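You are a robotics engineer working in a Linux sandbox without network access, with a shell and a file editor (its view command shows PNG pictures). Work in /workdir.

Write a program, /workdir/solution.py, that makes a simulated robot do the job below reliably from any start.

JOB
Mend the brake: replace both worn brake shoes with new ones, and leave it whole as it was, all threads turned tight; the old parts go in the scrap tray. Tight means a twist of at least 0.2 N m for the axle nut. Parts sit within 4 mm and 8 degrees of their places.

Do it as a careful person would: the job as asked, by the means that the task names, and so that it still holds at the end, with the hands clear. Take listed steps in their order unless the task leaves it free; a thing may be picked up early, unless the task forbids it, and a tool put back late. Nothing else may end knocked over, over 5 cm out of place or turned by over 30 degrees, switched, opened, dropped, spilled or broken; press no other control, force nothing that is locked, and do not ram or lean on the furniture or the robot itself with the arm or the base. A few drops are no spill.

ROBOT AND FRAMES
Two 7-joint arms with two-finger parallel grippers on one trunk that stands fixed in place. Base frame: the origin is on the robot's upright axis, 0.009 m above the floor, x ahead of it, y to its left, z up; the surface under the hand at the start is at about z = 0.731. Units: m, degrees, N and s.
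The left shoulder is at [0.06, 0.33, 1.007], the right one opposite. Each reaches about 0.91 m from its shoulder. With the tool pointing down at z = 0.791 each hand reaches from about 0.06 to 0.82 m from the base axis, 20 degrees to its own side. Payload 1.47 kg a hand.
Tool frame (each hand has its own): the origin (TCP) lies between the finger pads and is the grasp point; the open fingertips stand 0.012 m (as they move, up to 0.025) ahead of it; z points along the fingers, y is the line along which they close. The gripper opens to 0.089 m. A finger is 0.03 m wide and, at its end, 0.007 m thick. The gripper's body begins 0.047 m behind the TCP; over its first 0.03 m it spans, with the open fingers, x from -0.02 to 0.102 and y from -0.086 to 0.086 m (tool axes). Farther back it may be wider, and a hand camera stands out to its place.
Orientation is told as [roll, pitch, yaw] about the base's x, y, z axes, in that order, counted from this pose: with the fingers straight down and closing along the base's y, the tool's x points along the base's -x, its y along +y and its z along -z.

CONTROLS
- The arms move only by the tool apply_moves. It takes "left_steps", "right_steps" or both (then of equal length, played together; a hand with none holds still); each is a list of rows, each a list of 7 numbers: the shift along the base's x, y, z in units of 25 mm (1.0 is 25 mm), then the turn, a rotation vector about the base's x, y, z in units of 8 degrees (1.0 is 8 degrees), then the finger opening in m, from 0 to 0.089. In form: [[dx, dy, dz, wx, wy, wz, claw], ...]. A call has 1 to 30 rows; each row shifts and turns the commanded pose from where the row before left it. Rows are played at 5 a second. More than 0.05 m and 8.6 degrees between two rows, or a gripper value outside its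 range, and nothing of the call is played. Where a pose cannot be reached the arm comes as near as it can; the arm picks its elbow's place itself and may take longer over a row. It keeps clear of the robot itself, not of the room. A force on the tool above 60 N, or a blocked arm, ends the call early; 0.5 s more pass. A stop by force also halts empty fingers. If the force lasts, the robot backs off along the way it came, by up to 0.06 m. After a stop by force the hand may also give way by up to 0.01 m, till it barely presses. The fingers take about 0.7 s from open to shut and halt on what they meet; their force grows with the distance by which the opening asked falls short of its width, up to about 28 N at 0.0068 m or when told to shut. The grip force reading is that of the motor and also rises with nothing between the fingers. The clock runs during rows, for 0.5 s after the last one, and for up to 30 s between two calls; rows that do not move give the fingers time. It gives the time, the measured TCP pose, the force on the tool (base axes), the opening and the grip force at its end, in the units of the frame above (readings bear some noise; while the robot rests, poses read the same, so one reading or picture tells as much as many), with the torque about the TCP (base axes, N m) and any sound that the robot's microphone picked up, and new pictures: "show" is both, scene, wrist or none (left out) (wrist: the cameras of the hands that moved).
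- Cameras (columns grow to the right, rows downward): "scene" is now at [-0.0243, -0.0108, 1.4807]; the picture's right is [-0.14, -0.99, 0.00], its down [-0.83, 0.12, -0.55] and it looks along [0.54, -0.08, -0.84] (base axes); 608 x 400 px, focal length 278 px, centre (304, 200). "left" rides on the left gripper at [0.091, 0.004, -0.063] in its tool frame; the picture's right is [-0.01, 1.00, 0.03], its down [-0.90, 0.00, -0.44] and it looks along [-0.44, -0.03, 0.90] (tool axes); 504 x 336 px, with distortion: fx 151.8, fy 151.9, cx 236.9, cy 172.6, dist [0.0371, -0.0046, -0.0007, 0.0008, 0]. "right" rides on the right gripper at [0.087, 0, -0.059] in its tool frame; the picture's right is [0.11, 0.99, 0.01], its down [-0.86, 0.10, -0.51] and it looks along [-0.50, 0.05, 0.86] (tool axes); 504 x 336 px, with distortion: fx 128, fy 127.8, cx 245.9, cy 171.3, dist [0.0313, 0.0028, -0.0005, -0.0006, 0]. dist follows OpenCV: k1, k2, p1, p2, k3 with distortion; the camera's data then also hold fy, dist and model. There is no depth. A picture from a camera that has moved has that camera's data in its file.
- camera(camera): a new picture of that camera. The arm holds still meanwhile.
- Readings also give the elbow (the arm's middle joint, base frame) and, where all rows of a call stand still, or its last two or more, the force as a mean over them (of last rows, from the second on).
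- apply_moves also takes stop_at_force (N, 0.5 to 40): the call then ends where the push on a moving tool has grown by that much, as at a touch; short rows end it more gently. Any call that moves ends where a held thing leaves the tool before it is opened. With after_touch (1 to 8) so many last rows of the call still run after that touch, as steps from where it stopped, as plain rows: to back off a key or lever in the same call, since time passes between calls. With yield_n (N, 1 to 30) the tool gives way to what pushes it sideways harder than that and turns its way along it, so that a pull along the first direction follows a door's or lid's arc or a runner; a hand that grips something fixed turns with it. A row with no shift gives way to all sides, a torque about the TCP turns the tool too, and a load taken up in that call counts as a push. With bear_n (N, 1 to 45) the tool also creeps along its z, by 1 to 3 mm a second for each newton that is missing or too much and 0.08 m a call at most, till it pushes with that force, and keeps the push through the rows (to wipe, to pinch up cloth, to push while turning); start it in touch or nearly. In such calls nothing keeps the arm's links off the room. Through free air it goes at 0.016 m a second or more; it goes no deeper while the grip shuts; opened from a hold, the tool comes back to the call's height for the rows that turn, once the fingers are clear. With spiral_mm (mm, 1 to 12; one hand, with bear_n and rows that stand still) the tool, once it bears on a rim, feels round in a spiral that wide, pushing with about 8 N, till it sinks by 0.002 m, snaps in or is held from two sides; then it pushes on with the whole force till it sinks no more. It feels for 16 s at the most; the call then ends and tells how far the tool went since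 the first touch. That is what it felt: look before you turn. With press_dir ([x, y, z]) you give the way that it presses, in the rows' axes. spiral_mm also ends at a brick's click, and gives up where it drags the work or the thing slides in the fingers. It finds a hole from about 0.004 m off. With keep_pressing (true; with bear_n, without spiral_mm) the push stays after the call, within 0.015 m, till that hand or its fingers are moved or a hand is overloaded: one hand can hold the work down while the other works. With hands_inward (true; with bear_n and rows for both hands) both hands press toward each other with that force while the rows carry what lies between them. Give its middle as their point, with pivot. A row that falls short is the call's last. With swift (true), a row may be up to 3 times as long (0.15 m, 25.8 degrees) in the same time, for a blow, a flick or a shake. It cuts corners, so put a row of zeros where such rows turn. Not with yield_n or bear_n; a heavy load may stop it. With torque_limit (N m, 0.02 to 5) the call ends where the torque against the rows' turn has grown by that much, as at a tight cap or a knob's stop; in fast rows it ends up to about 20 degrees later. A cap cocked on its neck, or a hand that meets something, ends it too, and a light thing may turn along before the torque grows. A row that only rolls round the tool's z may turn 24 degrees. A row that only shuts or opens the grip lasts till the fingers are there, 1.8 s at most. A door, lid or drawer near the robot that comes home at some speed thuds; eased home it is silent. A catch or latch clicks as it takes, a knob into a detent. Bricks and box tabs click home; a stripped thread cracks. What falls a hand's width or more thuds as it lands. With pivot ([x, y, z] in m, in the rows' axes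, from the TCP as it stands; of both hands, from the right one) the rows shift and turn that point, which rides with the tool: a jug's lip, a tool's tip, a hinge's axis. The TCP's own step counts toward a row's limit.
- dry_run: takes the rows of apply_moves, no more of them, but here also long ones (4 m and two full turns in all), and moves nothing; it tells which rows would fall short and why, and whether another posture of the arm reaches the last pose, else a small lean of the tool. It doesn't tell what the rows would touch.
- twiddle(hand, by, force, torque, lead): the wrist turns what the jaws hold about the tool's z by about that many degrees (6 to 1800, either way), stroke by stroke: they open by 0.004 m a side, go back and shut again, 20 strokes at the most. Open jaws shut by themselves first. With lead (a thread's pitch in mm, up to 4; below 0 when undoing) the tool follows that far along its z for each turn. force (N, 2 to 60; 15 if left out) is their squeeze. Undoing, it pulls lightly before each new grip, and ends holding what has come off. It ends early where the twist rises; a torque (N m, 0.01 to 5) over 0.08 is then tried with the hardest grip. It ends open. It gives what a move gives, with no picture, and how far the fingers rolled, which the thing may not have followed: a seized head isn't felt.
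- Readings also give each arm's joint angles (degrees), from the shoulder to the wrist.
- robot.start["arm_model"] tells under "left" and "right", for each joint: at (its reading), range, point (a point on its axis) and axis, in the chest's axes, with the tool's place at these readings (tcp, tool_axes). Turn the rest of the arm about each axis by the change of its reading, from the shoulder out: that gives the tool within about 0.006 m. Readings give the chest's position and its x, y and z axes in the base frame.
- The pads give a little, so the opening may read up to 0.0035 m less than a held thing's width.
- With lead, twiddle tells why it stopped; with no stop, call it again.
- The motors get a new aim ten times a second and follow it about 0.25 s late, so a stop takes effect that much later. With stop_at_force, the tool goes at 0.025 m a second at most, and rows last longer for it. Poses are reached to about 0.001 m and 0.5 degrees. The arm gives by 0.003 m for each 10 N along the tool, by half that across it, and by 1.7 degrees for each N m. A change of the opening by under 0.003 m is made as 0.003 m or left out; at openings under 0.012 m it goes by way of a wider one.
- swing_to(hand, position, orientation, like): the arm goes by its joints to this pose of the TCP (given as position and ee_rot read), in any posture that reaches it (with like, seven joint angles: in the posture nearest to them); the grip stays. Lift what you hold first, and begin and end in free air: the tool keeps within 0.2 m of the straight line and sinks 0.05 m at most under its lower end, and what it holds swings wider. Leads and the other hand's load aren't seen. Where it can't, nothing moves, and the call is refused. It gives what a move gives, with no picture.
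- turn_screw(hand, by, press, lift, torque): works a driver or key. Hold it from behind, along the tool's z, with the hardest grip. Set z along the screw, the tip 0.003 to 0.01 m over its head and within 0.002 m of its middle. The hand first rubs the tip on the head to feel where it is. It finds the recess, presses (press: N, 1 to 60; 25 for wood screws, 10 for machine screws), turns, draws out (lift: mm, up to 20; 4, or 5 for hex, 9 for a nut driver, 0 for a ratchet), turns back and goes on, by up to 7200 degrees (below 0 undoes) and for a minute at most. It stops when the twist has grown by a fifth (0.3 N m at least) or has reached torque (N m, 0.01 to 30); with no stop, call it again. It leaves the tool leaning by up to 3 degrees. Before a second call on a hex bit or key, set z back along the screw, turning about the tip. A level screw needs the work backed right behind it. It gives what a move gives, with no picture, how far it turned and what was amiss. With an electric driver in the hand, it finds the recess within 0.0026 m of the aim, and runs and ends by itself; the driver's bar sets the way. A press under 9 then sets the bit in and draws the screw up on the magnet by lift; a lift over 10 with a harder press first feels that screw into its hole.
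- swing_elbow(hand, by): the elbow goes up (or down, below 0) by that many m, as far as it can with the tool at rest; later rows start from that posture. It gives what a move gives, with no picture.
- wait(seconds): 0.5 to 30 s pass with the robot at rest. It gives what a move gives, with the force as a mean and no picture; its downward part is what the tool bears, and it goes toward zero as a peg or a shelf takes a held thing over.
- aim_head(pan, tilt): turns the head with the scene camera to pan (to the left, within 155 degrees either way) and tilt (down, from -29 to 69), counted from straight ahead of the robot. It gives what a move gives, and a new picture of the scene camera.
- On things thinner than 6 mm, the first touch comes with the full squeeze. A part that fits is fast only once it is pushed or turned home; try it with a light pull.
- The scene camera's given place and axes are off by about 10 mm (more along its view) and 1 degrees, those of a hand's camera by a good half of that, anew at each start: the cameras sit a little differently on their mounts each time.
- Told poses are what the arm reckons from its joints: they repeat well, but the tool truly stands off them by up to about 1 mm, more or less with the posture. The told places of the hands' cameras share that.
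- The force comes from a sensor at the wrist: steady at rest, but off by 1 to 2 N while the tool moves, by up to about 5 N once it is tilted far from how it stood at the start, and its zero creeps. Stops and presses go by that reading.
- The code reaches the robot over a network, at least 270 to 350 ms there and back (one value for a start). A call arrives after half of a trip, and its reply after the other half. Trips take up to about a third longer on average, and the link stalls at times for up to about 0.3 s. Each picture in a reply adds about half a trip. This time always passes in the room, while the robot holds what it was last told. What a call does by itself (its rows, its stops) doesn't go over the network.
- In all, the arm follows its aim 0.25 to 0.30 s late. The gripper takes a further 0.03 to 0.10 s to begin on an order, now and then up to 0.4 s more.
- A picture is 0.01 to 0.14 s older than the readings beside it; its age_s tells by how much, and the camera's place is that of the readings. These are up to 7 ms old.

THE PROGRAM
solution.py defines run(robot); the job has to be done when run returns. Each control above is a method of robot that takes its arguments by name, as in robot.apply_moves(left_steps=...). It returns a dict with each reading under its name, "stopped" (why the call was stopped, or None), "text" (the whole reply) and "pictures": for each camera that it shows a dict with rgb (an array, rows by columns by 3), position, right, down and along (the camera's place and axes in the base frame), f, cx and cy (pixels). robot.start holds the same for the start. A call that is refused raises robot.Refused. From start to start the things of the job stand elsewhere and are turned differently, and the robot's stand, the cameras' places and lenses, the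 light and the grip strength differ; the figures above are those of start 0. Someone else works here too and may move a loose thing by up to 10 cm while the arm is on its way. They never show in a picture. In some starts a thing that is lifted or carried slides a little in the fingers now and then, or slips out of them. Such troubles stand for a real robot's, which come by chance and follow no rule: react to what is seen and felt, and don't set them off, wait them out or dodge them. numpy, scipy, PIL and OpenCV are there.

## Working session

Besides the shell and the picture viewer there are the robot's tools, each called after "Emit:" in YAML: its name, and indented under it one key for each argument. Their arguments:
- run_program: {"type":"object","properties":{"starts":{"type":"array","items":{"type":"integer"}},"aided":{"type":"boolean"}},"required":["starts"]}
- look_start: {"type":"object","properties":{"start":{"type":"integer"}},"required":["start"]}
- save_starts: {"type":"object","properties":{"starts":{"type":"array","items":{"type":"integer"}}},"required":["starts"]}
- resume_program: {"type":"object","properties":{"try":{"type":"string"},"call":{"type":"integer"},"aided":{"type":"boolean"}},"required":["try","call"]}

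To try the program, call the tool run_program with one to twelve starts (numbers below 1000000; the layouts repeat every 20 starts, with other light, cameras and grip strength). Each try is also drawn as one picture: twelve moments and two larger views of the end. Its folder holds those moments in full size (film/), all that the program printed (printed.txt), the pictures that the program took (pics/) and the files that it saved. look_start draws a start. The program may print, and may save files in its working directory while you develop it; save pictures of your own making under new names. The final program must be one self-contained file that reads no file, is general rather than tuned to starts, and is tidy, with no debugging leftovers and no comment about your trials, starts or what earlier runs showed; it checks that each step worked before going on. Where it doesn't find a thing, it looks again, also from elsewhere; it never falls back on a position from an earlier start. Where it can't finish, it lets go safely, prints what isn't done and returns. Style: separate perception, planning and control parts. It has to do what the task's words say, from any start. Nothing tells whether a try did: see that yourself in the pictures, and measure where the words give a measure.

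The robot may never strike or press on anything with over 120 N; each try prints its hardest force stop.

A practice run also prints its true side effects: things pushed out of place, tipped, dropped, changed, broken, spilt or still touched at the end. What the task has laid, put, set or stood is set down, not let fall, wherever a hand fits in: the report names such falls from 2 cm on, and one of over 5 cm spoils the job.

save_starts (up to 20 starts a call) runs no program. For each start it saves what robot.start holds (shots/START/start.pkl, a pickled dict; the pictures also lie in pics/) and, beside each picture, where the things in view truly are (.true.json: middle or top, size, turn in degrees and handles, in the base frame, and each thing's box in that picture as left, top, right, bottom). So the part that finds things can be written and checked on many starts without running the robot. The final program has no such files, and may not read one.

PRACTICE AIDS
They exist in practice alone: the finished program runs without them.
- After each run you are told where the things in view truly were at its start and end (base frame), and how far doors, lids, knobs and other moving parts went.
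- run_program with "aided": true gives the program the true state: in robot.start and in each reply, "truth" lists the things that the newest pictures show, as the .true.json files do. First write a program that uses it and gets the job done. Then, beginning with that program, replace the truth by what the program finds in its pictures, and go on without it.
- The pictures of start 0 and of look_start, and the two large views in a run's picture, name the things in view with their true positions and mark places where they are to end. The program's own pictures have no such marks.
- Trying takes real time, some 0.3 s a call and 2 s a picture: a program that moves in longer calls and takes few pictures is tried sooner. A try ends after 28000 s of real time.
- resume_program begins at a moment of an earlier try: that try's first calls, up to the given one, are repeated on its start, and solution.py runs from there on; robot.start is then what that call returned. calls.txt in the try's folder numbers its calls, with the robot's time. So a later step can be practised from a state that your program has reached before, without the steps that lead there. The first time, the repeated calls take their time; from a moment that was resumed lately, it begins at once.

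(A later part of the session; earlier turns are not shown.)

```bash
cd /workdir && cat dev/src/30_scene.py
```

```text
# ======================================================================================
# Perception: the bench and the things on it
# ======================================================================================

BENCH_HEIGHT = 0.735  # a first guess; the hand cameras measure it
CRUISE = 0.17         # the TCP's height over the bench at which a hand passes over all that stands on it
SEARCH_REACH = 0.12   # how far round a point a hand that turns over it sees well


class Bench:
    """A map in the brake's frame: where the bench is, and how high unknown things may stand on it."""

    CELL = 0.0025
    CORNER, SIZE = np.array([-0.5, -0.35]), (440, 270)
    LEVELS = np.arange(0, 0.2, 0.005)

    def __init__(self, frame):
        self.frame = frame
        cells = np.stack(np.meshgrid(*map(np.arange, self.SIZE)), -1)
        self.ground = transform(frame, np.insert(self.CORNER + cells * self.CELL, 2, 0, 2))
        self.top = np.zeros(cells.shape[:2], bool)
        self.heights = np.zeros(cells.shape[:2], np.float32)

    def cells(self, points):
        """The columns and rows under these points, and the points' heights."""
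        local = transform(inv(self.frame), points)
        return (local[..., :2] - self.CORNER) / self.CELL, local[..., 2]

    def under(self, points):
        """The same as an index into the map."""
        cells, heights = self.cells(points)
        cells = np.clip(np.rint(cells).astype(int), 0, np.array(self.SIZE) - 1)
        return (cells[..., 1], cells[..., 0]), heights

    def inside(self, points):
        """How far these points lie from the bench's edges."""
        return cv2.distanceTransform(np.uint8(self.top), cv2.DIST_L2, 5)[self.under(points)[0]] * self.CELL

    def _read(self, view, metal, known):
        """Masks of the cells where a view shows wood grain, the wood's colour, a known thing, anything."""
        pixels = view.project(self.ground)
        seen, tints = view.sees(pixels), sample(view.tints, pixels)
        explained = seen & (sample(cv2.dilate(view.mask(known), np.ones((5, 5))), pixels) > 0)
        light = np.log(blurred(sample(view.image, pixels).mean(2), 0.8) + 8)
        across, along = (np.sqrt(blurred(slope ** 2, 1.6)) for slope in np.gradient(light))
        grain = seen & ~explained & (across > 2 * along) & (across < 0.06)
        grey = view.tints[view.mask(metal) > view.finger_mask]
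        if not grain.any() or not len(grey):
            return [np.zeros_like(seen)] * 4
        wood = np.median(tints[grain], 0)
        contrast = wood - np.median(grey, 0)
        depth = (tints - wood) @ contrast / (contrast @ contrast)
        stray = norm(tints - wood - depth[..., None] * contrast, axis=2)
        wooden = seen & ~explained & (depth > -0.35) & (depth < 0.9) & (stray < 0.025 + 0.1 * norm(contrast))
        grain = without_specks(grain & wooden, 5)
        _, patches = cv2.connectedComponents(without_specks(wooden, 3).astype(np.uint8))
        return grain, np.isin(patches, patches[grain]), explained, seen

    def survey(self, views, metal, known):
        grain, wooden, explained, seen = np.swapaxes([self._read(view, metal, known) for view in views], 0, 1)
        rows, columns = np.nonzero(grain.sum(0) > 1)
        if len(rows) < 2000:
            raise Setback("the bench top is not to be seen")
        self.top[:] = False
        self.top[int(np.percentile(rows, 0.5)) - 3:, int(np.percentile(columns, 0.5)) - 3:columns.max()] = True
        foreign = (seen & ~explained).any(0) | ~seen.any(0)
        foreign &= norm(self.ground - self.frame[:3, 3], axis=2) > 0.115
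        foreign &= ~np.any([body.fills(self.ground + 2 * MM * UP) for body in known], 0)
        filled = without_specks(self.top & foreign & ~wooden.any(0), 9)
        self.heights[:] = 0
        for level in self.LEVELS:
            for view, clear in zip(views, wooden):
                under, height = self.cells(view.pose[:3, 3])
                shrink = max(0.01, 1 - level / height)
                toward_eye = np.c_[shrink * np.eye(2), (1 - shrink) * under]
                filled &= cv2.warpAffine(clear.astype(np.uint8), toward_eye, self.SIZE) == 0
            self.heights[filled] = level + self.LEVELS[1]
        self._lean_leaflet()

    def _lean_leaflet(self):
        """The board at the back of the bench leans away, which its outline on the wood does not tell."""
        depth = cv2.distanceTransform(np.uint8(self.heights > 0), cv2.DIST_L2, 5) * self.CELL
        back = transform(inv(self.frame), self.ground)[..., 1] > 0.1
        self.heights[back] = np.minimum(self.heights, 0.03 + 3.2 * depth)[back]

    def find_tray(self, view):
        """The tray as a view from above shows it: the most vividly orange patch, if that has its shape."""
        pixels = view.project(self.ground + UP * TRAY.prisms[0].top * MM)
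        seen = view.sees(pixels)
        orange = sample(view.tints[..., 0] - view.tints[..., 2], pixels) * seen
        inside = cv2.blur(orange, (50, 50))
        core = np.unravel_index(inside.argmax(), inside.shape)
        patch = orange > 0.4 * inside.max() + 0.6 * np.percentile(orange[seen], 60)
        _, patches = cv2.connectedComponents(without_specks(patch, 3).astype(np.uint8))
        patch = np.argwhere(patches == patches[core])[:, ::-1].astype(np.float32)
        middle, sides, angle = cv2.minAreaRect(patch)
        scale = np.r_[np.sort(sides)[::-1] * self.CELL / MM / np.ptp(TRAY.prisms[0].outline, axis=0), 1]
        if abs(scale - 1).max() > 0.18 or len(patch) < 0.8 * np.prod(sides):
            return None
        place = shift(*self.CORNER + np.array(middle) * self.CELL) @ turn(z=angle + 90 * (sides[0] < sides[1]))
        return Body(TRAY, self.frame @ place, scale)


class Room:
    """The free space over the bench. Its methods take rows of points and answer for each row."""

    LEVELS = np.arange(1, 200) * MM

    def __init__(self, bench, bodies):
        self.bench, self.heights = bench, bench.heights.copy()
        for body in bodies:
            cells, heights = bench.under(transform(body.placing, body.shape.faces))
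            np.maximum.at(self.heights, cells, heights)

    @cached_property
    def _distances(self):
        """For each level, how far each cell is from what reaches higher, in quarters of a cell; below 0 inside it."""
        def depth(mask):
            return (cv2.distanceTransform(np.uint8(mask), cv2.DIST_L2, 5) - 0.5).clip(0, 31) * 4

        return np.array([np.int8(depth(self.heights <= level) - depth(self.heights > level)) for level in self.LEVELS])

    def beside(self, points):
        """How far points are, sideways, from anything that reaches higher than they are."""
        cells, heights = self.bench.under(points)
        levels = np.searchsorted(self.LEVELS[:-1], heights + MM)
        return np.where(heights > -0.008, self._distances[(levels, *cells)], -99).min(-1) / 4 * Bench.CELL

    def above(self, points, berth):
        """How far points are over all that lies under them or within a berth of that, small strays allowed for."""
        cells, heights = self.bench.under(points)
        round_about = cv2.getStructuringElement(cv2.MORPH_ELLIPSE, (2 * round(berth / Bench.CELL) + 1,) * 2)
        return (heights - cv2.dilate(np.maximum(self.heights, 0.01), round_about)[cells]).min(-1)


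@dataclass(eq=False)
class Part(Body):
    """A loose part of the brake."""
    name: str = ""
    level: float = 0.0  # the height of its foot in the brake (mm)
    entry: float = 0.0  # the height of its foot where it meets its pin, its holes or the axle (mm)
    period: int = 360   # it looks the same after this turn
    lying: np.ndarray = field(default_factory=lambda: np.eye(4))  # how it rests on a level surface

    @property
    def side(self):
        """Of a shoe: 1 for the right seat, -1 for the left."""
        return int(np.sign(round(self.shape.middle[0], 2)))

    @property
    def radius(self):
        return self.shape.radius * self.scale

    @property
    def footprint(self):
        return thinned(np.r_[self.shape.points * MM, [self.shape.middle]] * (1, 1, 0), 0.008) * self.scale

    @property
    def turnover(self):
        """The motion that lays it on its other face."""
        return about((0, 0, self.shape.middle[2] * self.scale), turn(y=180))

    @property
    def flat(self):
        return abs(self.pose[2, 2]) > 0.99

    def distinct(self, poses, count):
        """The first poses that differ clearly from those before them."""
        marks = self.shape.middle + self.shape.radius * np.array([UP, (self.period == 360, 0, 0), (0, 0, 0)])
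        places, chosen = transform(np.array(poses), marks).reshape(len(poses), -1), []
        for index, place in enumerate(places):
            if len(chosen) < count and (norm(places[chosen] - place, axis=1) > 0.004 + 0.4 * self.radius).all():
                chosen.append(index)
        return [poses[index] for index in chosen]


# What a part whose faces need not be told apart is once it has been turned over.
OTHER_FACE = {NUT: NUT, WASHER: WASHER, **dict(zip(WORN_SHOES, WORN_SHOES[::-1]))}

SEEN = 0.3                               # the agreement from which a thing counts as found
STILL_THERE = 0.21                       # the same for a thing that is known to have lain there
LEVEL_SPREAD = (3, 3, 0.2, 0.1, 0.1, 5)  # how a thing that lies flat may be off


def spot_brake(view):
    """The closed brake in a picture of the head camera, roughly."""
    eye, along = view.pose[:3, 3], view.pose[:3, 2]
    brake = Body(CLOSED_BRAKE, shift(*eye + along * (BENCH_HEIGHT - eye[2]) / along[2]) @ turn(z=-90), 0.965)
    poses = search(brake, spun(brake, brake.pose, range(-40, 41, 10)), [view], 0.38, 0.003)
    score, brake.pose = best_fit(brake, poses, [view], [], LEVEL_SPREAD)
    if score < 0.8 * SEEN:
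        raise Setback("the brake is not to be seen")
    return brake


def calibrate(camera, views, brake, first):
    """Correct a hand camera's place, together with the place and the size of the closed brake."""
    align_with_fingers(camera, views)
    if first:
        poses = [search(brake, spun(brake, shift(z=rise) @ brake.pose, range(-15, 16, 5)), views[:3], 0.059, 0.002, 1)[0]
                 for rise in (-0.016, -0.008, 0, 0.008, 0.016)]
        _, brake.pose = best_fit(brake, poses, views, [], (4, 4, 6, 0.001, 0.001, 3), (4, 2))
        brake.pose = shift(*brake.pose[:3, 3]) @ turn(z=bearing(brake.pose[:3, 0]))
    pose, scale, correction = brake.pose, brake.scale, camera.correction

    def arrange(numbers):
        camera.correction = correction @ nudge(numbers[:6])
        brake.pose, brake.scale = pose @ nudge([*numbers[6:9], 0, 0, numbers[9]]), scale + numbers[10]

    def outlines():
        return [Outline(view, brake) for view in views]

    spread = (3, 3, 5, 2, 0.03) if first else (1, 1, 0.5, 0.2, 0.001)
    adjust(lambda: outlines() + finger_outlines(views), arrange, (3, 3, 4, 0.7, 0.7, 0.7, *spread), (3, 1.5, 1))
    if agreement(outlines()) < SEEN:
        raise Setback(f"the {camera.name} hand's camera does not show the brake clearly")


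class Scene:
    """What is known of the brake, its parts, the tray and the bench."""

    def __init__(self, brake):
        self.frame, self.scale = brake.pose, brake.scale
        self.cruise = self.frame[2, 3] + CRUISE
        self.bench = Bench(self.frame)
        self.stand = Body(STAND, self.frame, self.scale)
        self.tray = None
        self.nut = self._seated(NUT, "axle nut", NUT_LEVEL, AXLE_TOP, period=60)
        self.washer = self._seated(WASHER, "washer", WASHER_LEVEL, AXLE_TOP, period=30)
        self.drum = self._seated(DRUM, "drum", DRUM_LEVEL, AXLE_TOP, period=90)
        self.spring = self._seated(SPRING, "return spring", SPRING_LEVEL, SPRING_LEVEL + 7.5,
                                   lying=shift(z=-4.4 * MM * self.scale) @ turn(x=-6.5))
        self.worn_shoes = self.shoes(WORN_SHOES, "worn")
        self.new_shoes = []
        self.blocked = []  # places where something unseen kept a part from being set down

    def _seated(self, shape, name, level, entry, **traits):
        part = Part(shape, None, self.scale, name, level, entry, **traits)
        return replace(part, pose=self.seat(part))

    def shoes(self, shapes, age):
        return [self._seated(shape, f"{age} {name} shoe", SHOE_LEVEL, SHOE_LEVEL + 20)
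                for shape, name in zip(shapes, ("right", "left"))]

    @property
    def parts(self):
        return [self.nut, self.washer, self.drum, self.spring, *self.worn_shoes, *self.new_shoes]

    @property
    def bodies(self):
        return [body for body in (self.stand, self.tray, *self.parts) if body]

    def seat(self, part):
        return self.stand.pose @ shift(z=part.level * MM * self.scale)

    def on_brake(self, poses):
        place = (inv(self.frame) @ poses)[..., :3, 3]
        return (norm(place[..., :2], axis=-1) < 0.03) & (place[..., 2] > 0.02)

    def on_axle(self, part):
        return norm((part.middle - self.frame[:3, 3])[:2]) < 0.005

    def in_tray(self, part):
        place = transform(inv(self.tray.placing), part.points)
        return (abs(place[:, :2]) < TRAY.high[:2]).all() and place[:, 2].min() < TRAY_FLOOR + 4

    def others(self, part):
        return [body for body in self.bodies if body is not part]

    def room(self, moving, reserved=()):
        return Room(self.bench, [*self.others(moving), *reserved])

    def find_nut(self, views):
        """How the nut sits on the axle."""
        poses = [self.seat(self.nut) @ shift(z=0.002) @ turn(z=yaw) for yaw in range(0, 60, 10)]
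        score, self.nut.pose = best_fit(self.nut, poses, views, self.bodies, (0.2, 0.2, 2, 0.1, 0.1, 8))
        if score < STILL_THERE:
            raise Setback("the axle nut is not to be seen")

    def find_tray(self, views):
        tray = next(filter(None, map(self.bench.find_tray, views)), None)
        if not tray:
            raise Setback("the scrap tray is not to be seen")
        pose, scale = tray.pose, tray.scale

        def arrange(numbers):
            tray.pose, tray.scale = pose @ nudge([*numbers[:2], 0, 0, 0, numbers[2]]), scale + numbers[3:]

        adjust(lambda: [Outline(view, tray, self.others(self.tray)) for view in views], arrange, (3, 3, 1, 0.03, 0.03, 0.03))
        self.tray = tray

    def candidates(self, part, views, centre, reach, count):
        """The likeliest poses of a part that lies on the bench about a point, with their agreements."""
        pose = shift(*centre[:2], self.frame[2, 3]) @ shift(*-part.shape.middle[:2]) @ part.lying
        cell = np.clip(part.shape.radius / 15, 0.0012, 0.0025)
        poses = search(part, spun(part, pose, np.arange(0, part.period, 7.5)), views, reach, cell, count)
        return [best_fit(part, [pose], views, self.bodies, LEVEL_SPREAD) for pose in poses]

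    def find_new_shoes(self, views):
        """The likeliest pair of a right and a left shoe on the bench."""
        shoes, self.new_shoes = self.shoes(NEW_SHOES, "new"), []
        found = [[(score, replace(shoe, pose=pose))
                  for score, pose in self.candidates(shoe, views, transform(self.frame, (0.15, 0, 0)), 0.3, 5)]
                 for shoe in shoes]
        pairs = [(one + other, [right, left]) for (one, right), (other, left) in itertools.product(*found)
                 if min(one, other) > SEEN and norm(right.middle - left.middle) > 0.035]
        if not pairs:
            raise Setback("the new shoes are not to be seen")
        _, self.new_shoes = max(pairs, key=lambda pair: pair[0])

    def confirm(self, part, view):
        """Correct a part's pose by a close view. Tells whether it is where it was thought to be."""
        spread = (2, 2, 0.2, 0.1, 0.1, 4) if part.flat else (1, 1, 1, 1, 1, 1)
        score, pose = best_fit(part, [part.pose], [view], self.bodies, spread, (4, 2, 1))
        found = score > STILL_THERE and norm(replace(part, pose=pose).middle - part.middle) < 0.006
        if found:
            part.pose = pose
        return found

    def missing(self, view, but=None):
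        """The loose things beside the brake that a view should show and does not."""
        return [body for body in (self.tray, *self.parts)
                if body is not but and not self.on_brake(body.pose) and norm(body.middle[:2] - view.pose[:2, 3]) < 0.3
                and len(Outline(view, body, self.bodies).points) > len(body.shape.rims) / 4
                and best_fit(body, [body.pose], [view], self.bodies, LEVEL_SPREAD)[0] < 0.8 * STILL_THERE]

    def follow(self, part, view):
        """Correct the pose of a part in the fingers, where it may have slid or tipped."""
        score, pose = best_fit(part, [part.pose], [view], self.bodies, (1.5, 1.5, 1, 2, 2, 2), (4, 2, 1))
        tips = view.tool @ shift(z=finger_reach(view.opening))
        slid = [tips @ shift(z=slide) @ turn(*tipping) @ inv(tips) @ part.pose
                for slide in (0.002, 0.006) for tipping in [(0, 0), *arc(9)[::15]]]
        other_score, other_pose = best_fit(part, slid, [view], self.bodies, (1.5, 1.5, 1.5, 3, 3, 2), (3, 1.5))
        if max(score, other_score) > STILL_THERE:
            part.pose = other_pose if other_score > 1.25 * score else pose

    def locate(self, part, views, centre):
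        """Look for a part that may lie in any attitude about a point. Tells whether it was found."""
        reach = SEARCH_REACH + part.radius
        low, high = (np.r_[centre[:2] + way * reach, self.frame[2, 3] + z] for way, z in ((-1, -0.004), (1, 0.135)))
        edges = EdgeField(views, self.others(part), low, high, 0.0025 if part.radius < 0.02 else 0.003)
        spacing = 12 if part.radius > 0.02 else 18
        fits = [(0, None)]
        for leans in ([(0, 0), (180, 0)], directions(spacing, spacing, 180 - spacing)):
            tilts = [turn(y=lean) @ turn(z=heading) @ part.lying for lean, heading in leans if heading < part.period]
            for pose in part.distinct(edges.search(part, tilts, range(0, 360, spacing * 2 // 3)), 10):
                score, pose = best_fit(part, [pose], views, self.bodies, (3, 3, 3, 6, 6, 6), (3, 1.5))
                fits.append((score * self._likelihood(replace(part, pose=pose), self.others(part)), pose))
        score, pose = max(fits, key=lambda fit: fit[0])
        if score > 0.8 * SEEN:
            along_itself = [pose @ turn(z=angle) for angle in range(-21, 22, 7)]
            _, part.pose = best_fit(part, along_itself, views, self.bodies, (3, 3, 3, 6, 6, 6))
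            self._settle(part, views)
        return score > 0.8 * SEEN

    def _likelihood(self, part, others):
        """1 if a part can lie like this; less if it floats or reaches into other things."""
        points, depth = part.points, 0.003
        cells, heights = self.bench.under(points)
        unknown = cv2.erode(self.bench.heights, np.ones((7, 7)))[cells]
        buried = np.any([heights < unknown - depth, ~self.bench.top[cells], *(body.fills(points) for body in others)], 0)
        under = points[:, None] + np.array([(x, y, z) for x, y in [(0, 0), *arc(4)[::15]] for z in (-2, -4, -6)]) * MM
        borne = (heights < self.bench.heights[cells] + 2 * depth).any() or any(body.fills(under).any() for body in others)
        return np.interp(buried.mean(), (0.15, 0.5), (1, 0.3)) * (1 if borne else 0.5)

    def _settle(self, part, views):
        """Take a part that has been found nearly flat on a level surface to lie just so."""
        if part.pose[2, 2] < 0 and part.shape in OTHER_FACE:
            part.pose, part.shape = part.pose @ part.turnover, OTHER_FACE[part.shape]
        levels = [self.frame[2, 3]] + [transform(body.placing, (0, 0, prism.top))[2] for body in self.others(part)
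                                       if norm((body.middle - part.middle)[:2]) < body.shape.radius
                                       for prism in body.shape.prisms]
        level = min(levels, key=lambda level: abs(level - part.pose[2, 3] + part.lying[2, 3]))
        flat = replace(part, pose=shift(z=level) @ turn(z=bearing(part.pose[:3, 0])) @ part.lying)
        flat.pose = shift(*(part.middle - flat.middle)[:2]) @ flat.pose
        if norm(flat.points - part.points, axis=1).max() < 0.005:
            _, part.pose = best_fit(part, [flat.pose], views, self.bodies, LEVEL_SPREAD)

    def sight_stand(self, view):
        """Take the stand's place as this arm in this posture sees it."""
        self.stand.pose = self.frame
        refine(self.stand, [view], self.bodies, (0.7, 0.7, 0.1, 0.01, 0.01, 0.2), (2, 1))
```

```bash
cd /workdir && sed -n 60,110p dev/src/20_vision.py; cat dev/src/40_planning.py
```

```text
    @cached_property
    def fingers(self):
        if self.opening is None:
            return []
        tip = shift(0, self.opening / 2, finger_reach(self.opening))
        return [Body(FINGER, self.tool @ turn(z=side) @ tip) for side in (0, 180)]

    def project(self, points):
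        local = transform(inv(self.pose), points)
        depth = np.maximum(local[..., 2], 1e-6)
        x, y = local[..., 0] / depth, local[..., 1] / depth
        k1, k2, p1, p2, k3 = self.lens
        r2 = np.minimum(x * x + y * y, 6.0)
        bulge = 1 + r2 * (k1 + r2 * (k2 + r2 * k3)) + np.where(r2 < 6.0, 2 * (p1 * y + p2 * x), 0)
        return np.stack([x * bulge + p2 * r2, y * bulge + p1 * r2], -1) * self.focal + self.centre

    def shows(self, pixels, margin=3):
        return ((pixels > margin) & (pixels < np.array(self.image.shape[1::-1]) - 1 - margin)).all(-1)

    def mask(self, bodies):
        """1 where these bodies cover the picture."""
        mask = np.zeros(self.image.shape[:2], np.float32)
        for body in bodies:
            for prism in body.shape.prisms:
                foot, top = (np.rint(self.project(transform(body.placing, np.insert(prism.outline, 2, z, 1))))
                             .clip(-5000, 5000).astype(np.int32) for z in (prism.foot, prism.top))
                walls = np.stack([foot, top, np.roll(top, 1, 0), np.roll(foot, 1, 0)], 1)
                for face in (foot, top, *walls):
                    cv2.fillPoly(mask, [face], 1)
        return mask

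    @cached_property
    def finger_mask(self):
        return cv2.dilate(self.mask(self.fingers and [*self.fingers, Body(PALM, self.tool)]), np.ones((3, 3)))

    @cached_property
    def tints(self):
        """The picture's colours with their brightness taken out."""
        levels = np.log(blurred(self.image, 1) + 8)
        return levels - levels.mean(2, keepdims=True)

    def sees(self, pixels):
        """Which of an array of pixels lie in the picture and clear of the hand."""
        return sample(1 - self.finger_mask, pixels, cv2.BORDER_CONSTANT) > 0.99

    @cached_property
    def edgels(self):
        """The picture's edge points: places, strengths from 0 to 1, and a tree to look them up."""
        smooth = blurred(self.image, 0.6)
        power, direction = edge_tensor(smooth)
# ======================================================================================
# Planning: what each arm reaches, how to take a part, and where to put it
# ======================================================================================

def squeeze(margin, least, ample):
    """The cost of a margin: 0 if it is ample, growing to 1 at the least that will do, infinite below that."""
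    return np.where(margin < least, np.inf, np.clip((ample - margin) / (ample - least), 0, 1) ** 2)


class Kinematics:
    """Reach and postures of one arm, from the model that the robot tells."""

    NEAREST = 0.2  # how near to the upright through its shoulder the hand may work

    def __init__(self, start, side):
        model = start["arm_model"][side]
        chest = shift(*start["chest position"])
        chest[:3, :3] = np.transpose(start["chest axes"])
        self.points = transform(chest, model["point"])
        self.axes = np.array(model["axis"]) @ chest[:3, :3].T
        self.readings = np.array(model["at"])
        self.tool = chest @ shift(*model["tcp"])
        self.tool[:3, :3] = chest[:3, :3] @ np.transpose(model["tool_axes"])
        self.shoulder, elbow, wrist = self.points[[1, 3, 5]]
        self.length = norm(elbow - self.shoulder) + norm(wrist - elbow)
        self.wrist = transform(inv(self.tool), wrist)

    def outward(self, pose):
        """The bearing of a pose from the shoulder."""
        return bearing(pose[..., :3, 3] - self.shoulder)

    def radius(self, pose):
        return norm(pose[..., :2, 3] - self.shoulder[:2], axis=-1)

    def roll(self, pose):
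        """How far the last joint stands from its middle in the upright posture."""
        return (bearing(pose[..., :3, 0]) - self.outward(pose) + 180) % 360 - 180

    def spare_reach(self, pose):
        x, y, z, _ = (inv(pose) @ np.r_[self.shoulder, 1]).T
        return self.length - np.hypot(np.hypot(x, y) - norm(self.wrist[:2]), z - self.wrist[2])

    def strain(self, pose):
        """0 for an easy pose, more near the limits of the arm, infinite beyond them."""
        return (squeeze(self.spare_reach(pose), 0.004, 0.04) + squeeze(180 - abs(self.roll(pose)), 12, 35)
                + squeeze(self.radius(pose), self.NEAREST, 0.34))

    def within_reach(self, pose, spare=0.02):
        """The pose, shifted toward or away from the shoulder as far as it takes to have some reach to spare."""
        outward = transform(turn(z=self.outward(pose)), (1, 0, 0))
        while self.spare_reach(pose) < spare and self.radius(pose) > 0.3:
            pose = shift(*-0.004 * outward) @ pose
        return shift(*outward * max(0, self.NEAREST + 2 * spare - self.radius(pose))) @ pose

    def posture(self, pose):
        """Joint angles for a pose, with the elbow up in the plane of the arm."""
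        sense = np.sign(self.axes[0, 2])
        joints = np.array([sense * self.outward(pose), 20, 0, 100, 0, 60, -sense * self.roll(pose)], float)
        for _ in range(60):
            moved, columns = np.eye(4), []
            for axis, point, angle in zip(self.axes, self.points, joints - self.readings):
                columns.append((moved[:3, :3] @ axis, transform(moved, point)))
                moved = moved @ shift(*point) @ turn(*axis * angle) @ shift(*-point)
            tool = moved @ self.tool
            slopes = np.array([np.r_[np.cross(axis, tool[:3, 3] - point), axis / 4, (i == 2) / 20]
                               for i, (axis, point) in enumerate(columns)])
            miss = np.r_[pose[:3, 3] - tool[:3, 3], np.radians(rotation_between(tool, pose)) / 4,
                         -np.radians(joints[2]) / 20]
            step = np.degrees(np.linalg.solve(slopes @ slopes.T + 1e-4 * np.eye(7), slopes @ miss))
            joints += step * min(1, 15 / abs(step).max())
            if abs(step).max() < 0.01:
                break
        return joints

    def rest(self):
        """A pose out of the way of the other arm and of the head's view."""
        x, y, z = self.shoulder
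        return shift(x + 0.24, y + np.sign(y) * 0.16, z + 0.09) @ turn(z=-np.sign(y) * 30) @ DOWN

    def wound(self, pose, joints):
        """The roll of a pose that the arm is in, counted on past half a turn if its wrist stands so."""
        roll = self.roll(pose)
        return roll - 360 * round((roll + np.sign(self.axes[0, 2]) * joints[6]) / 360)

    def route(self, start, joints, end, count, bulge=0.0):
        """So many poses from the arm's pose to another on an arc about the shoulder, which may bulge outward."""
        ends = [(self.outward(pose), self.radius(pose), pose[2, 3], roll, share)
                for pose, roll, share in ((start, self.wound(start, joints), 0), (end, self.roll(end), 1))]
        lean = rotation_between(leaning(start), leaning(end))
        return np.array([shift(*self.shoulder[:2]) @ turn(z=outward) @ shift(radius + bulge * np.sin(np.pi * share), 0, z)
                         @ turn(z=roll) @ turn(*lean * share) @ leaning(start)
                         for outward, radius, z, roll, share in np.linspace(*ends, count)])


def leaning(pose):
    """The turn of a tool pose without its heading."""
    return turn(z=-bearing(pose[:3, 0])) @ shift(*-pose[:3, 3]) @ pose


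def looking_down(arm, eye):
    """The tool's pose that has its camera look straight down from a place, or from as near it as the arm gets."""
    attitude = turn(z=arm.kinematics.outward(eye)) @ turn(y=-27) @ DOWN
    return arm.kinematics.within_reach(shift(*eye[:3, 3]) @ attitude @ shift(*-arm.camera.bracket[:3, 3]))


@dataclass
class Grip:
    tool: np.ndarray  # the tool's pose in the part's frame
    width: float
    opening: float
    cost: float = 0.0
    fitting: bool = True     # the part can be put on the brake in this grip
    cant: np.ndarray = None  # how the part is tilted when it is let go, if it cannot be laid flat in this grip

    @cached_property
    def hand(self):
        """Points on the underside of the open fingers, the camera and the wrist, in the part's frame."""
        half, tips = self.opening / 2 / MM, finger_reach(self.width) / MM
        profile = [(1, 0), (7, 0), (13, 10), (20, 24), (28, 30), (35, 38), (42, 46), (48, 52)]
        fingers = [(x * (15 if back < 20 else 18), side * (half + out), tips - back)
                   for out, back in profile for x in np.linspace(-1, 1, 5) for side in (-1, 1)]
        camera = [(x, y, -44) for x in range(35, 111, 15) for y in range(-40, 41, 16)]
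        wrist = [(x, y, z) for x, y in arc(47)[::6] for z in (-90, -170)]
        return transform(self.tool, MM * np.array(fingers + camera + wrist))


def pinch(part, place, heading, width, play, lean=0, heel=1.5, **remarks):
    """A grip from above, with the fingertips at a place (mm) of the part's drawing.

    If the hand leans, the fingers' lowest corners stand a little (heel) behind that place.
    """
    width *= part.scale * MM
    corner = shift(-heel * MM) @ turn(y=-lean) @ shift(0.015) if lean else np.eye(4)
    tips = shift(*np.array(place) * part.scale * MM) @ turn(z=heading) @ corner
    return Grip(tips @ shift(z=finger_reach(width)) @ DOWN, width, width + play * MM, **remarks)


def edgewise(part, radius, height, angles, width, inward=True):
    """Grips by the faces, for a part that stands on edge: the fingertips reach to a radius (mm) of its drawing."""
    width, result = width * part.scale * MM, []
    for angle, roll in itertools.product(angles, (90, 270)):
        tips = turn(z=angle) @ shift(*np.array([radius, 0, height]) * part.scale * MM) @ turn(z=0 if inward else 180)
        cant = about(part.shape.middle, turn(*tips[:3, 1] * -42))
        cant[2, 3] -= transform(cant, part.shape.points * part.scale * MM)[:, 2].min()
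        tool = tips @ turn(y=90) @ turn(z=roll) @ shift(z=finger_reach(width)) @ DOWN
        result.append(Grip(tool, width, width + 0.016, 1.0, False, inv(part.lying) @ cant))
    return result


def grips(part):
    """The ways to take a part."""
    def across(height, headings, width, play, cost=0, fitting=True):
        return [pinch(part, (0, 0, height), heading, width, play, lean, cost=cost + lean / 15, fitting=fitting and not lean)
                for heading in headings for lean in (0, 12, 24, 35)]

    if part.shape is NUT:
        return (across(2, range(30, 360, 60), 19, 20) + across(2, range(30, 360, 60), 19, 8, cost=1)
                + edgewise(part, 1, 5.5, range(0, 360, 30), 11))
    if part.shape is WASHER:
        return across(0.5, range(0, 360, 15), 31.8, 9) + edgewise(part, 5, 2.5, range(0, 360, 30), 5)
    if part.shape is DRUM:
        return across(36, range(0, 360, 30), 43.4, 20)
    if part.shape is SPRING:
        return (across(9.7, (90, 270), 58.8, 12) + across(9.7, (65, 115, 245, 295), 58.8, 12, cost=1.2, fitting=False)
                + edgewise(part, 19, 11.7, range(0, 181, 30), 8.5))
    radius, width, play = (56.7, 7, 10) if part.shape in WORN_SHOES else (58, 8.5, 14)
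    return ([pinch(part, transform(turn(z=part.side * angle), (part.side * radius, 0, 15.7)),
                   90 + part.side * angle + reverse, width, play, lean, heel=5,
                   cost=(angle / 40) ** 2 + lean / 100, fitting=abs(angle) <= 12 and not (reverse or lean))
             for angle in range(-48, 37, 12) for reverse in (0, 180) for lean in (0, 35)]
            + [grip for reach, thickness, inward in ((48, 24, True), (49, 5.5, False))
               for grip in edgewise(part, reach, 12, 90 - part.side * np.arange(50, 141, 15), thickness, inward)])


@dataclass
class Move:
    cost: float
    arm: "Arm" = None
    grip: Grip = None
    goal: np.ndarray = None
    stopover: bool = False  # the part is only set down here, to be taken anew


class Planner:
    """Chooses the arm, the grip, the place and the way for each move of a part."""

    SWUNG_OUT = 17  # a shoe goes on its pin turned outward, so that the hand clears the axle
    BERTH = 0.015   # what is carried keeps this far from all else

    def __init__(self, scene, arms):
        self.scene, self.arms = scene, arms
        self._grips = {}

    def grips(self, part):
        if (part, part.shape) not in self._grips:
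            self._grips[part, part.shape] = grips(part)
        return self._grips[part, part.shape]

    def nearest_arm(self, pose):
        return min(self.arms, key=lambda arm: abs(arm.kinematics.radius(pose) - 0.42) + arm.resting / 20)

    def strain(self, arm, tools):
        overhead = np.minimum(arm.kinematics.strain(at_height(tools, self.scene.cruise)), 2)
        return arm.kinematics.strain(tools) + overhead + squeeze(-tools[..., 2, 2], 0.5, 0.95)

    def _effort(self, arm, grip, poses, room):
        effort = self.strain(arm, poses @ grip.tool)
        reached = np.isfinite(effort)
        margin = room.beside(transform(poses[reached], grip.hand))
        crowding = np.where(margin < MM, 6 + 8 * squeeze(margin, -0.008, MM), squeeze(margin, MM, 0.02))
        effort[reached] += crowding * np.where(self.scene.on_brake(poses[reached]), 0.5, 2)
        return effort

    def _best(self, part, goals, costs, room, allowed=lambda grip: True):
        """The cheapest move of a part to one of these goals; its cost is infinite if there is none."""
        options = [Move(0, arm, arm.hold) for arm in self.arms if arm.load is part] or [
            Move(grip.cost + self._effort(arm, grip, part.pose[None], room)[0], arm, grip)
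            for arm in self.arms for grip in filter(allowed, self.grips(part))]
        best = Move(np.inf)
        for option in sorted(options, key=lambda option: option.cost):
            hopeful = option.cost + costs < best.cost
            if hopeful.any():
                canted = option.grip.cant is not None
                ends = goals[hopeful] @ option.grip.cant if canted else goals[hopeful]
                total = option.cost + costs[hopeful] + self._effort(option.arm, option.grip, ends, room)
                if total.min() < best.cost:
                    best = replace(option, cost=total.min(), goal=ends[total.argmin()], stopover=canted)
        return best

    @staticmethod
    def _spots(part, surface, extent, turns, room):
        """Free places for a part on a level surface, with their costs."""
        lying = shift(*-part.shape.middle[:2] * part.scale) @ part.lying
        yaws = bearing((inv(surface) @ part.pose)[:3, 0]) + np.arange(turns) * 360 / turns
        places = np.array([surface @ shift(x, y) for x in np.arange(*extent[:2], 0.01)
                           for y in np.arange(*extent[2:], 0.01)])
        poses = np.concatenate([places @ turn(z=yaw) @ lying for yaw in yaws])
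        margins = room.beside(transform(poses, part.footprint))
        costs = squeeze(margins, 0.006, 0.03) + squeeze(margins, 0.006, 0.07) / 2
        return poses[np.isfinite(costs)], costs[np.isfinite(costs)]

    def _bench_spots(self, part, room):
        turns = 12 if part.period == 360 or not part.flat else 1
        poses, costs = self._spots(part, self.scene.frame, (-0.32, 0.35, -0.25, 0.06), turns, room)
        middles = transform(poses, part.shape.middle[None] * part.scale)[:, 0]
        costs += 2 * squeeze(self.scene.bench.inside(middles), 0.035, part.radius + 0.05)
        costs += norm(middles - self.scene.frame[:3, 3], axis=1)
        for body in (*self.scene.new_shoes, *self.scene.blocked):
            if body is not part and not self.scene.on_brake(body.pose):
                costs += squeeze(norm(middles - body.middle, axis=1) - part.radius, 0.04, 0.1)
        return poses[np.isfinite(costs)], costs[np.isfinite(costs)]

    def _toward(self, part, goals, costs, allowed):
        """A move to one of these goals or, if that is much easier, to a place from which there is one."""
        room = self.scene.room(part)
        move = self._best(part, goals, costs, room, allowed)
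        if move.cost > costs.min(initial=np.inf) + 1.3:
            spots, spot_costs = self._bench_spots(part, room)
            onward = np.full(len(spots), np.inf)
            ends = [Move(grip.cost + (costs + self._effort(arm, grip, goals, room)).min(), arm, grip)
                    for arm in self.arms for grip in self.grips(part) if grip.fitting]
            for end in sorted(ends, key=lambda end: end.cost)[:6]:
                onward = np.minimum(onward, end.cost + self._effort(end.arm, end.grip, spots, room))
            stopover = replace(self._best(part, spots, spot_costs + onward + 0.8, room), stopover=True)
            move = min(move, stopover, key=lambda move: move.cost)
        return self._checked(part, move)

    @staticmethod
    def _checked(part, move):
        if not np.isfinite(move.cost):
            raise Trouble(f"no hand has the reach and the room to move the {part.name}")
        return move

    def parking(self, part):
        """A move to a free place on the bench that leaves the best place for the drum free."""
        drum, reserved = self.scene.drum, []
        if part is not drum and self.scene.on_brake(drum.pose):
            reserved = [replace(drum, pose=self.parking(drum).goal)]
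        room = self.scene.room(part, reserved)
        poses, costs = self._bench_spots(part, room)
        turned = 1 - poses[:, :3, 0] @ part.pose[:3, 0]
        return self._checked(part, self._best(part, poses, costs + turned * part.flat, room))

    def scrapping(self, part):
        floor = self.scene.tray.pose @ shift(z=TRAY_FLOOR * MM)
        poses, costs = self._spots(part, floor, (-0.06, 0.061, -0.04, 0.041), 24, self.scene.room(part))
        lengthwise = abs(poses[:, :3, 1] @ floor[:3, 0])
        along = transform(inv(floor) @ poses, part.shape.middle[None])[:, 0, 0]
        costs += 2 * lengthwise + squeeze(abs(along), 0, 0.05) * 4
        return self._toward(part, poses, costs, lambda grip: grip.cant is None)

    def landing(self, part):
        """The pose in which a part is put on the brake."""
        pin = np.array([part.side * PIN[0], PIN[1], 0]) * part.scale * MM
        return self.scene.seat(part) @ about(pin, turn(z=part.side * self.SWUNG_OUT))

    def fitting(self, part):
        yaws = [0] if part.shape is DRUM else range(0, 360, part.period)
        goals = np.array([self.landing(part) @ turn(z=yaw) for yaw in yaws])
        return self._toward(part, goals, np.zeros(len(goals)), lambda grip: grip.fitting)

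    def way(self, arm, end):
        """Poses that take a hand and its load to over a pose, clear of all things and no higher than that takes."""
        room, load = self.scene.room(arm.load), arm.load
        points = transform(inv(arm.hold.tool), np.r_[arm.hold.hand, load.shape.points * load.scale * MM])
        roll = abs(arm.kinematics.roll(end) - arm.kinematics.wound(arm.aim, arm.joints))
        ways = []
        for bulge in (0, 0.04, -0.04, 0.08, -0.08):
            count = int((distance(arm.aim, end) + abs(bulge)) / 0.008 + roll / 8) + 2
            poses = arm.kinematics.route(arm.aim, arm.joints, end, count, bulge)
            heights = poses[:, 2, 3] + self.BERTH - room.above(transform(poses, points), self.BERTH)
            poses = at_height(poses, maximum_filter(heights, 3))
            brink = self.scene.bench.inside(poses[:, :3, 3]) < 0.05
            costs = (heights - self.scene.frame[2, 3]) * 10 + np.minimum(arm.kinematics.strain(poses), 20) + 5 * brink
            ways.append((costs.sum(), poses))
        return min(ways, key=lambda way: way[0])[1]

    def sounding(self, arm):
        """A pose in which the fingertips, at the opening that is returned with it, touch a free place of the bench."""
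        nut, room = self.scene.nut, self.scene.room(None)
        poses, costs = self._bench_spots(nut, room)
        trials = [pinch(nut, (0, 0, 0), heading, 19, 0) for heading in range(0, 360, 90)]
        totals = np.array([costs + self._effort(arm, grip, poses, room) for grip in trials])
        grip, spot = np.unravel_index(totals.argmin(), totals.shape)
        if not np.isfinite(totals.min()):
            raise Trouble(f"the {arm.side} hand reaches no free place of the bench")
        return poses[spot] @ trials[grip].tool, trials[grip].opening

    def lookouts(self, part):
        """Points to look round for a part: where it was last, then all over the bench, the nearest first."""
        last = np.minimum(transform(inv(self.scene.frame), part.middle), (np.inf, 0.08, 0))
        grid = [(x, y, 0) for x in np.arange(-0.3, 0.4, 0.17) for y in (-0.13, 0.06)]
        return transform(self.scene.frame, [last, *sorted(grid, key=lambda point: norm(point - last))])

    def shutting(self, shoe):
        """The arm, and the tool's poses before and after, that push a swung-out shoe against the cam."""
        options = []
        for arm, heading, lean in itertools.product(self.arms, (90, 270), (0, 20, -20)):
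            way = np.array([pose @ pinch(shoe, (shoe.side * radius, 0, 6), heading, 0, 0).tool
                            for pose, radius in ((self.landing(shoe), 84), (self.scene.seat(shoe), 64))])
            way = way @ about((0, 0, finger_reach(0)), turn(y=lean))
            cost = self.strain(arm, way).sum() + abs(lean) / 20 + (heading == 270) / 2 + arm.resting / 4
            options.append((cost, arm, way))
        cost, arm, way = min(options, key=lambda option: option[0])
        if not np.isfinite(cost):
            raise Trouble(f"no hand reaches round the {shoe.name}")
        return arm, *way
```

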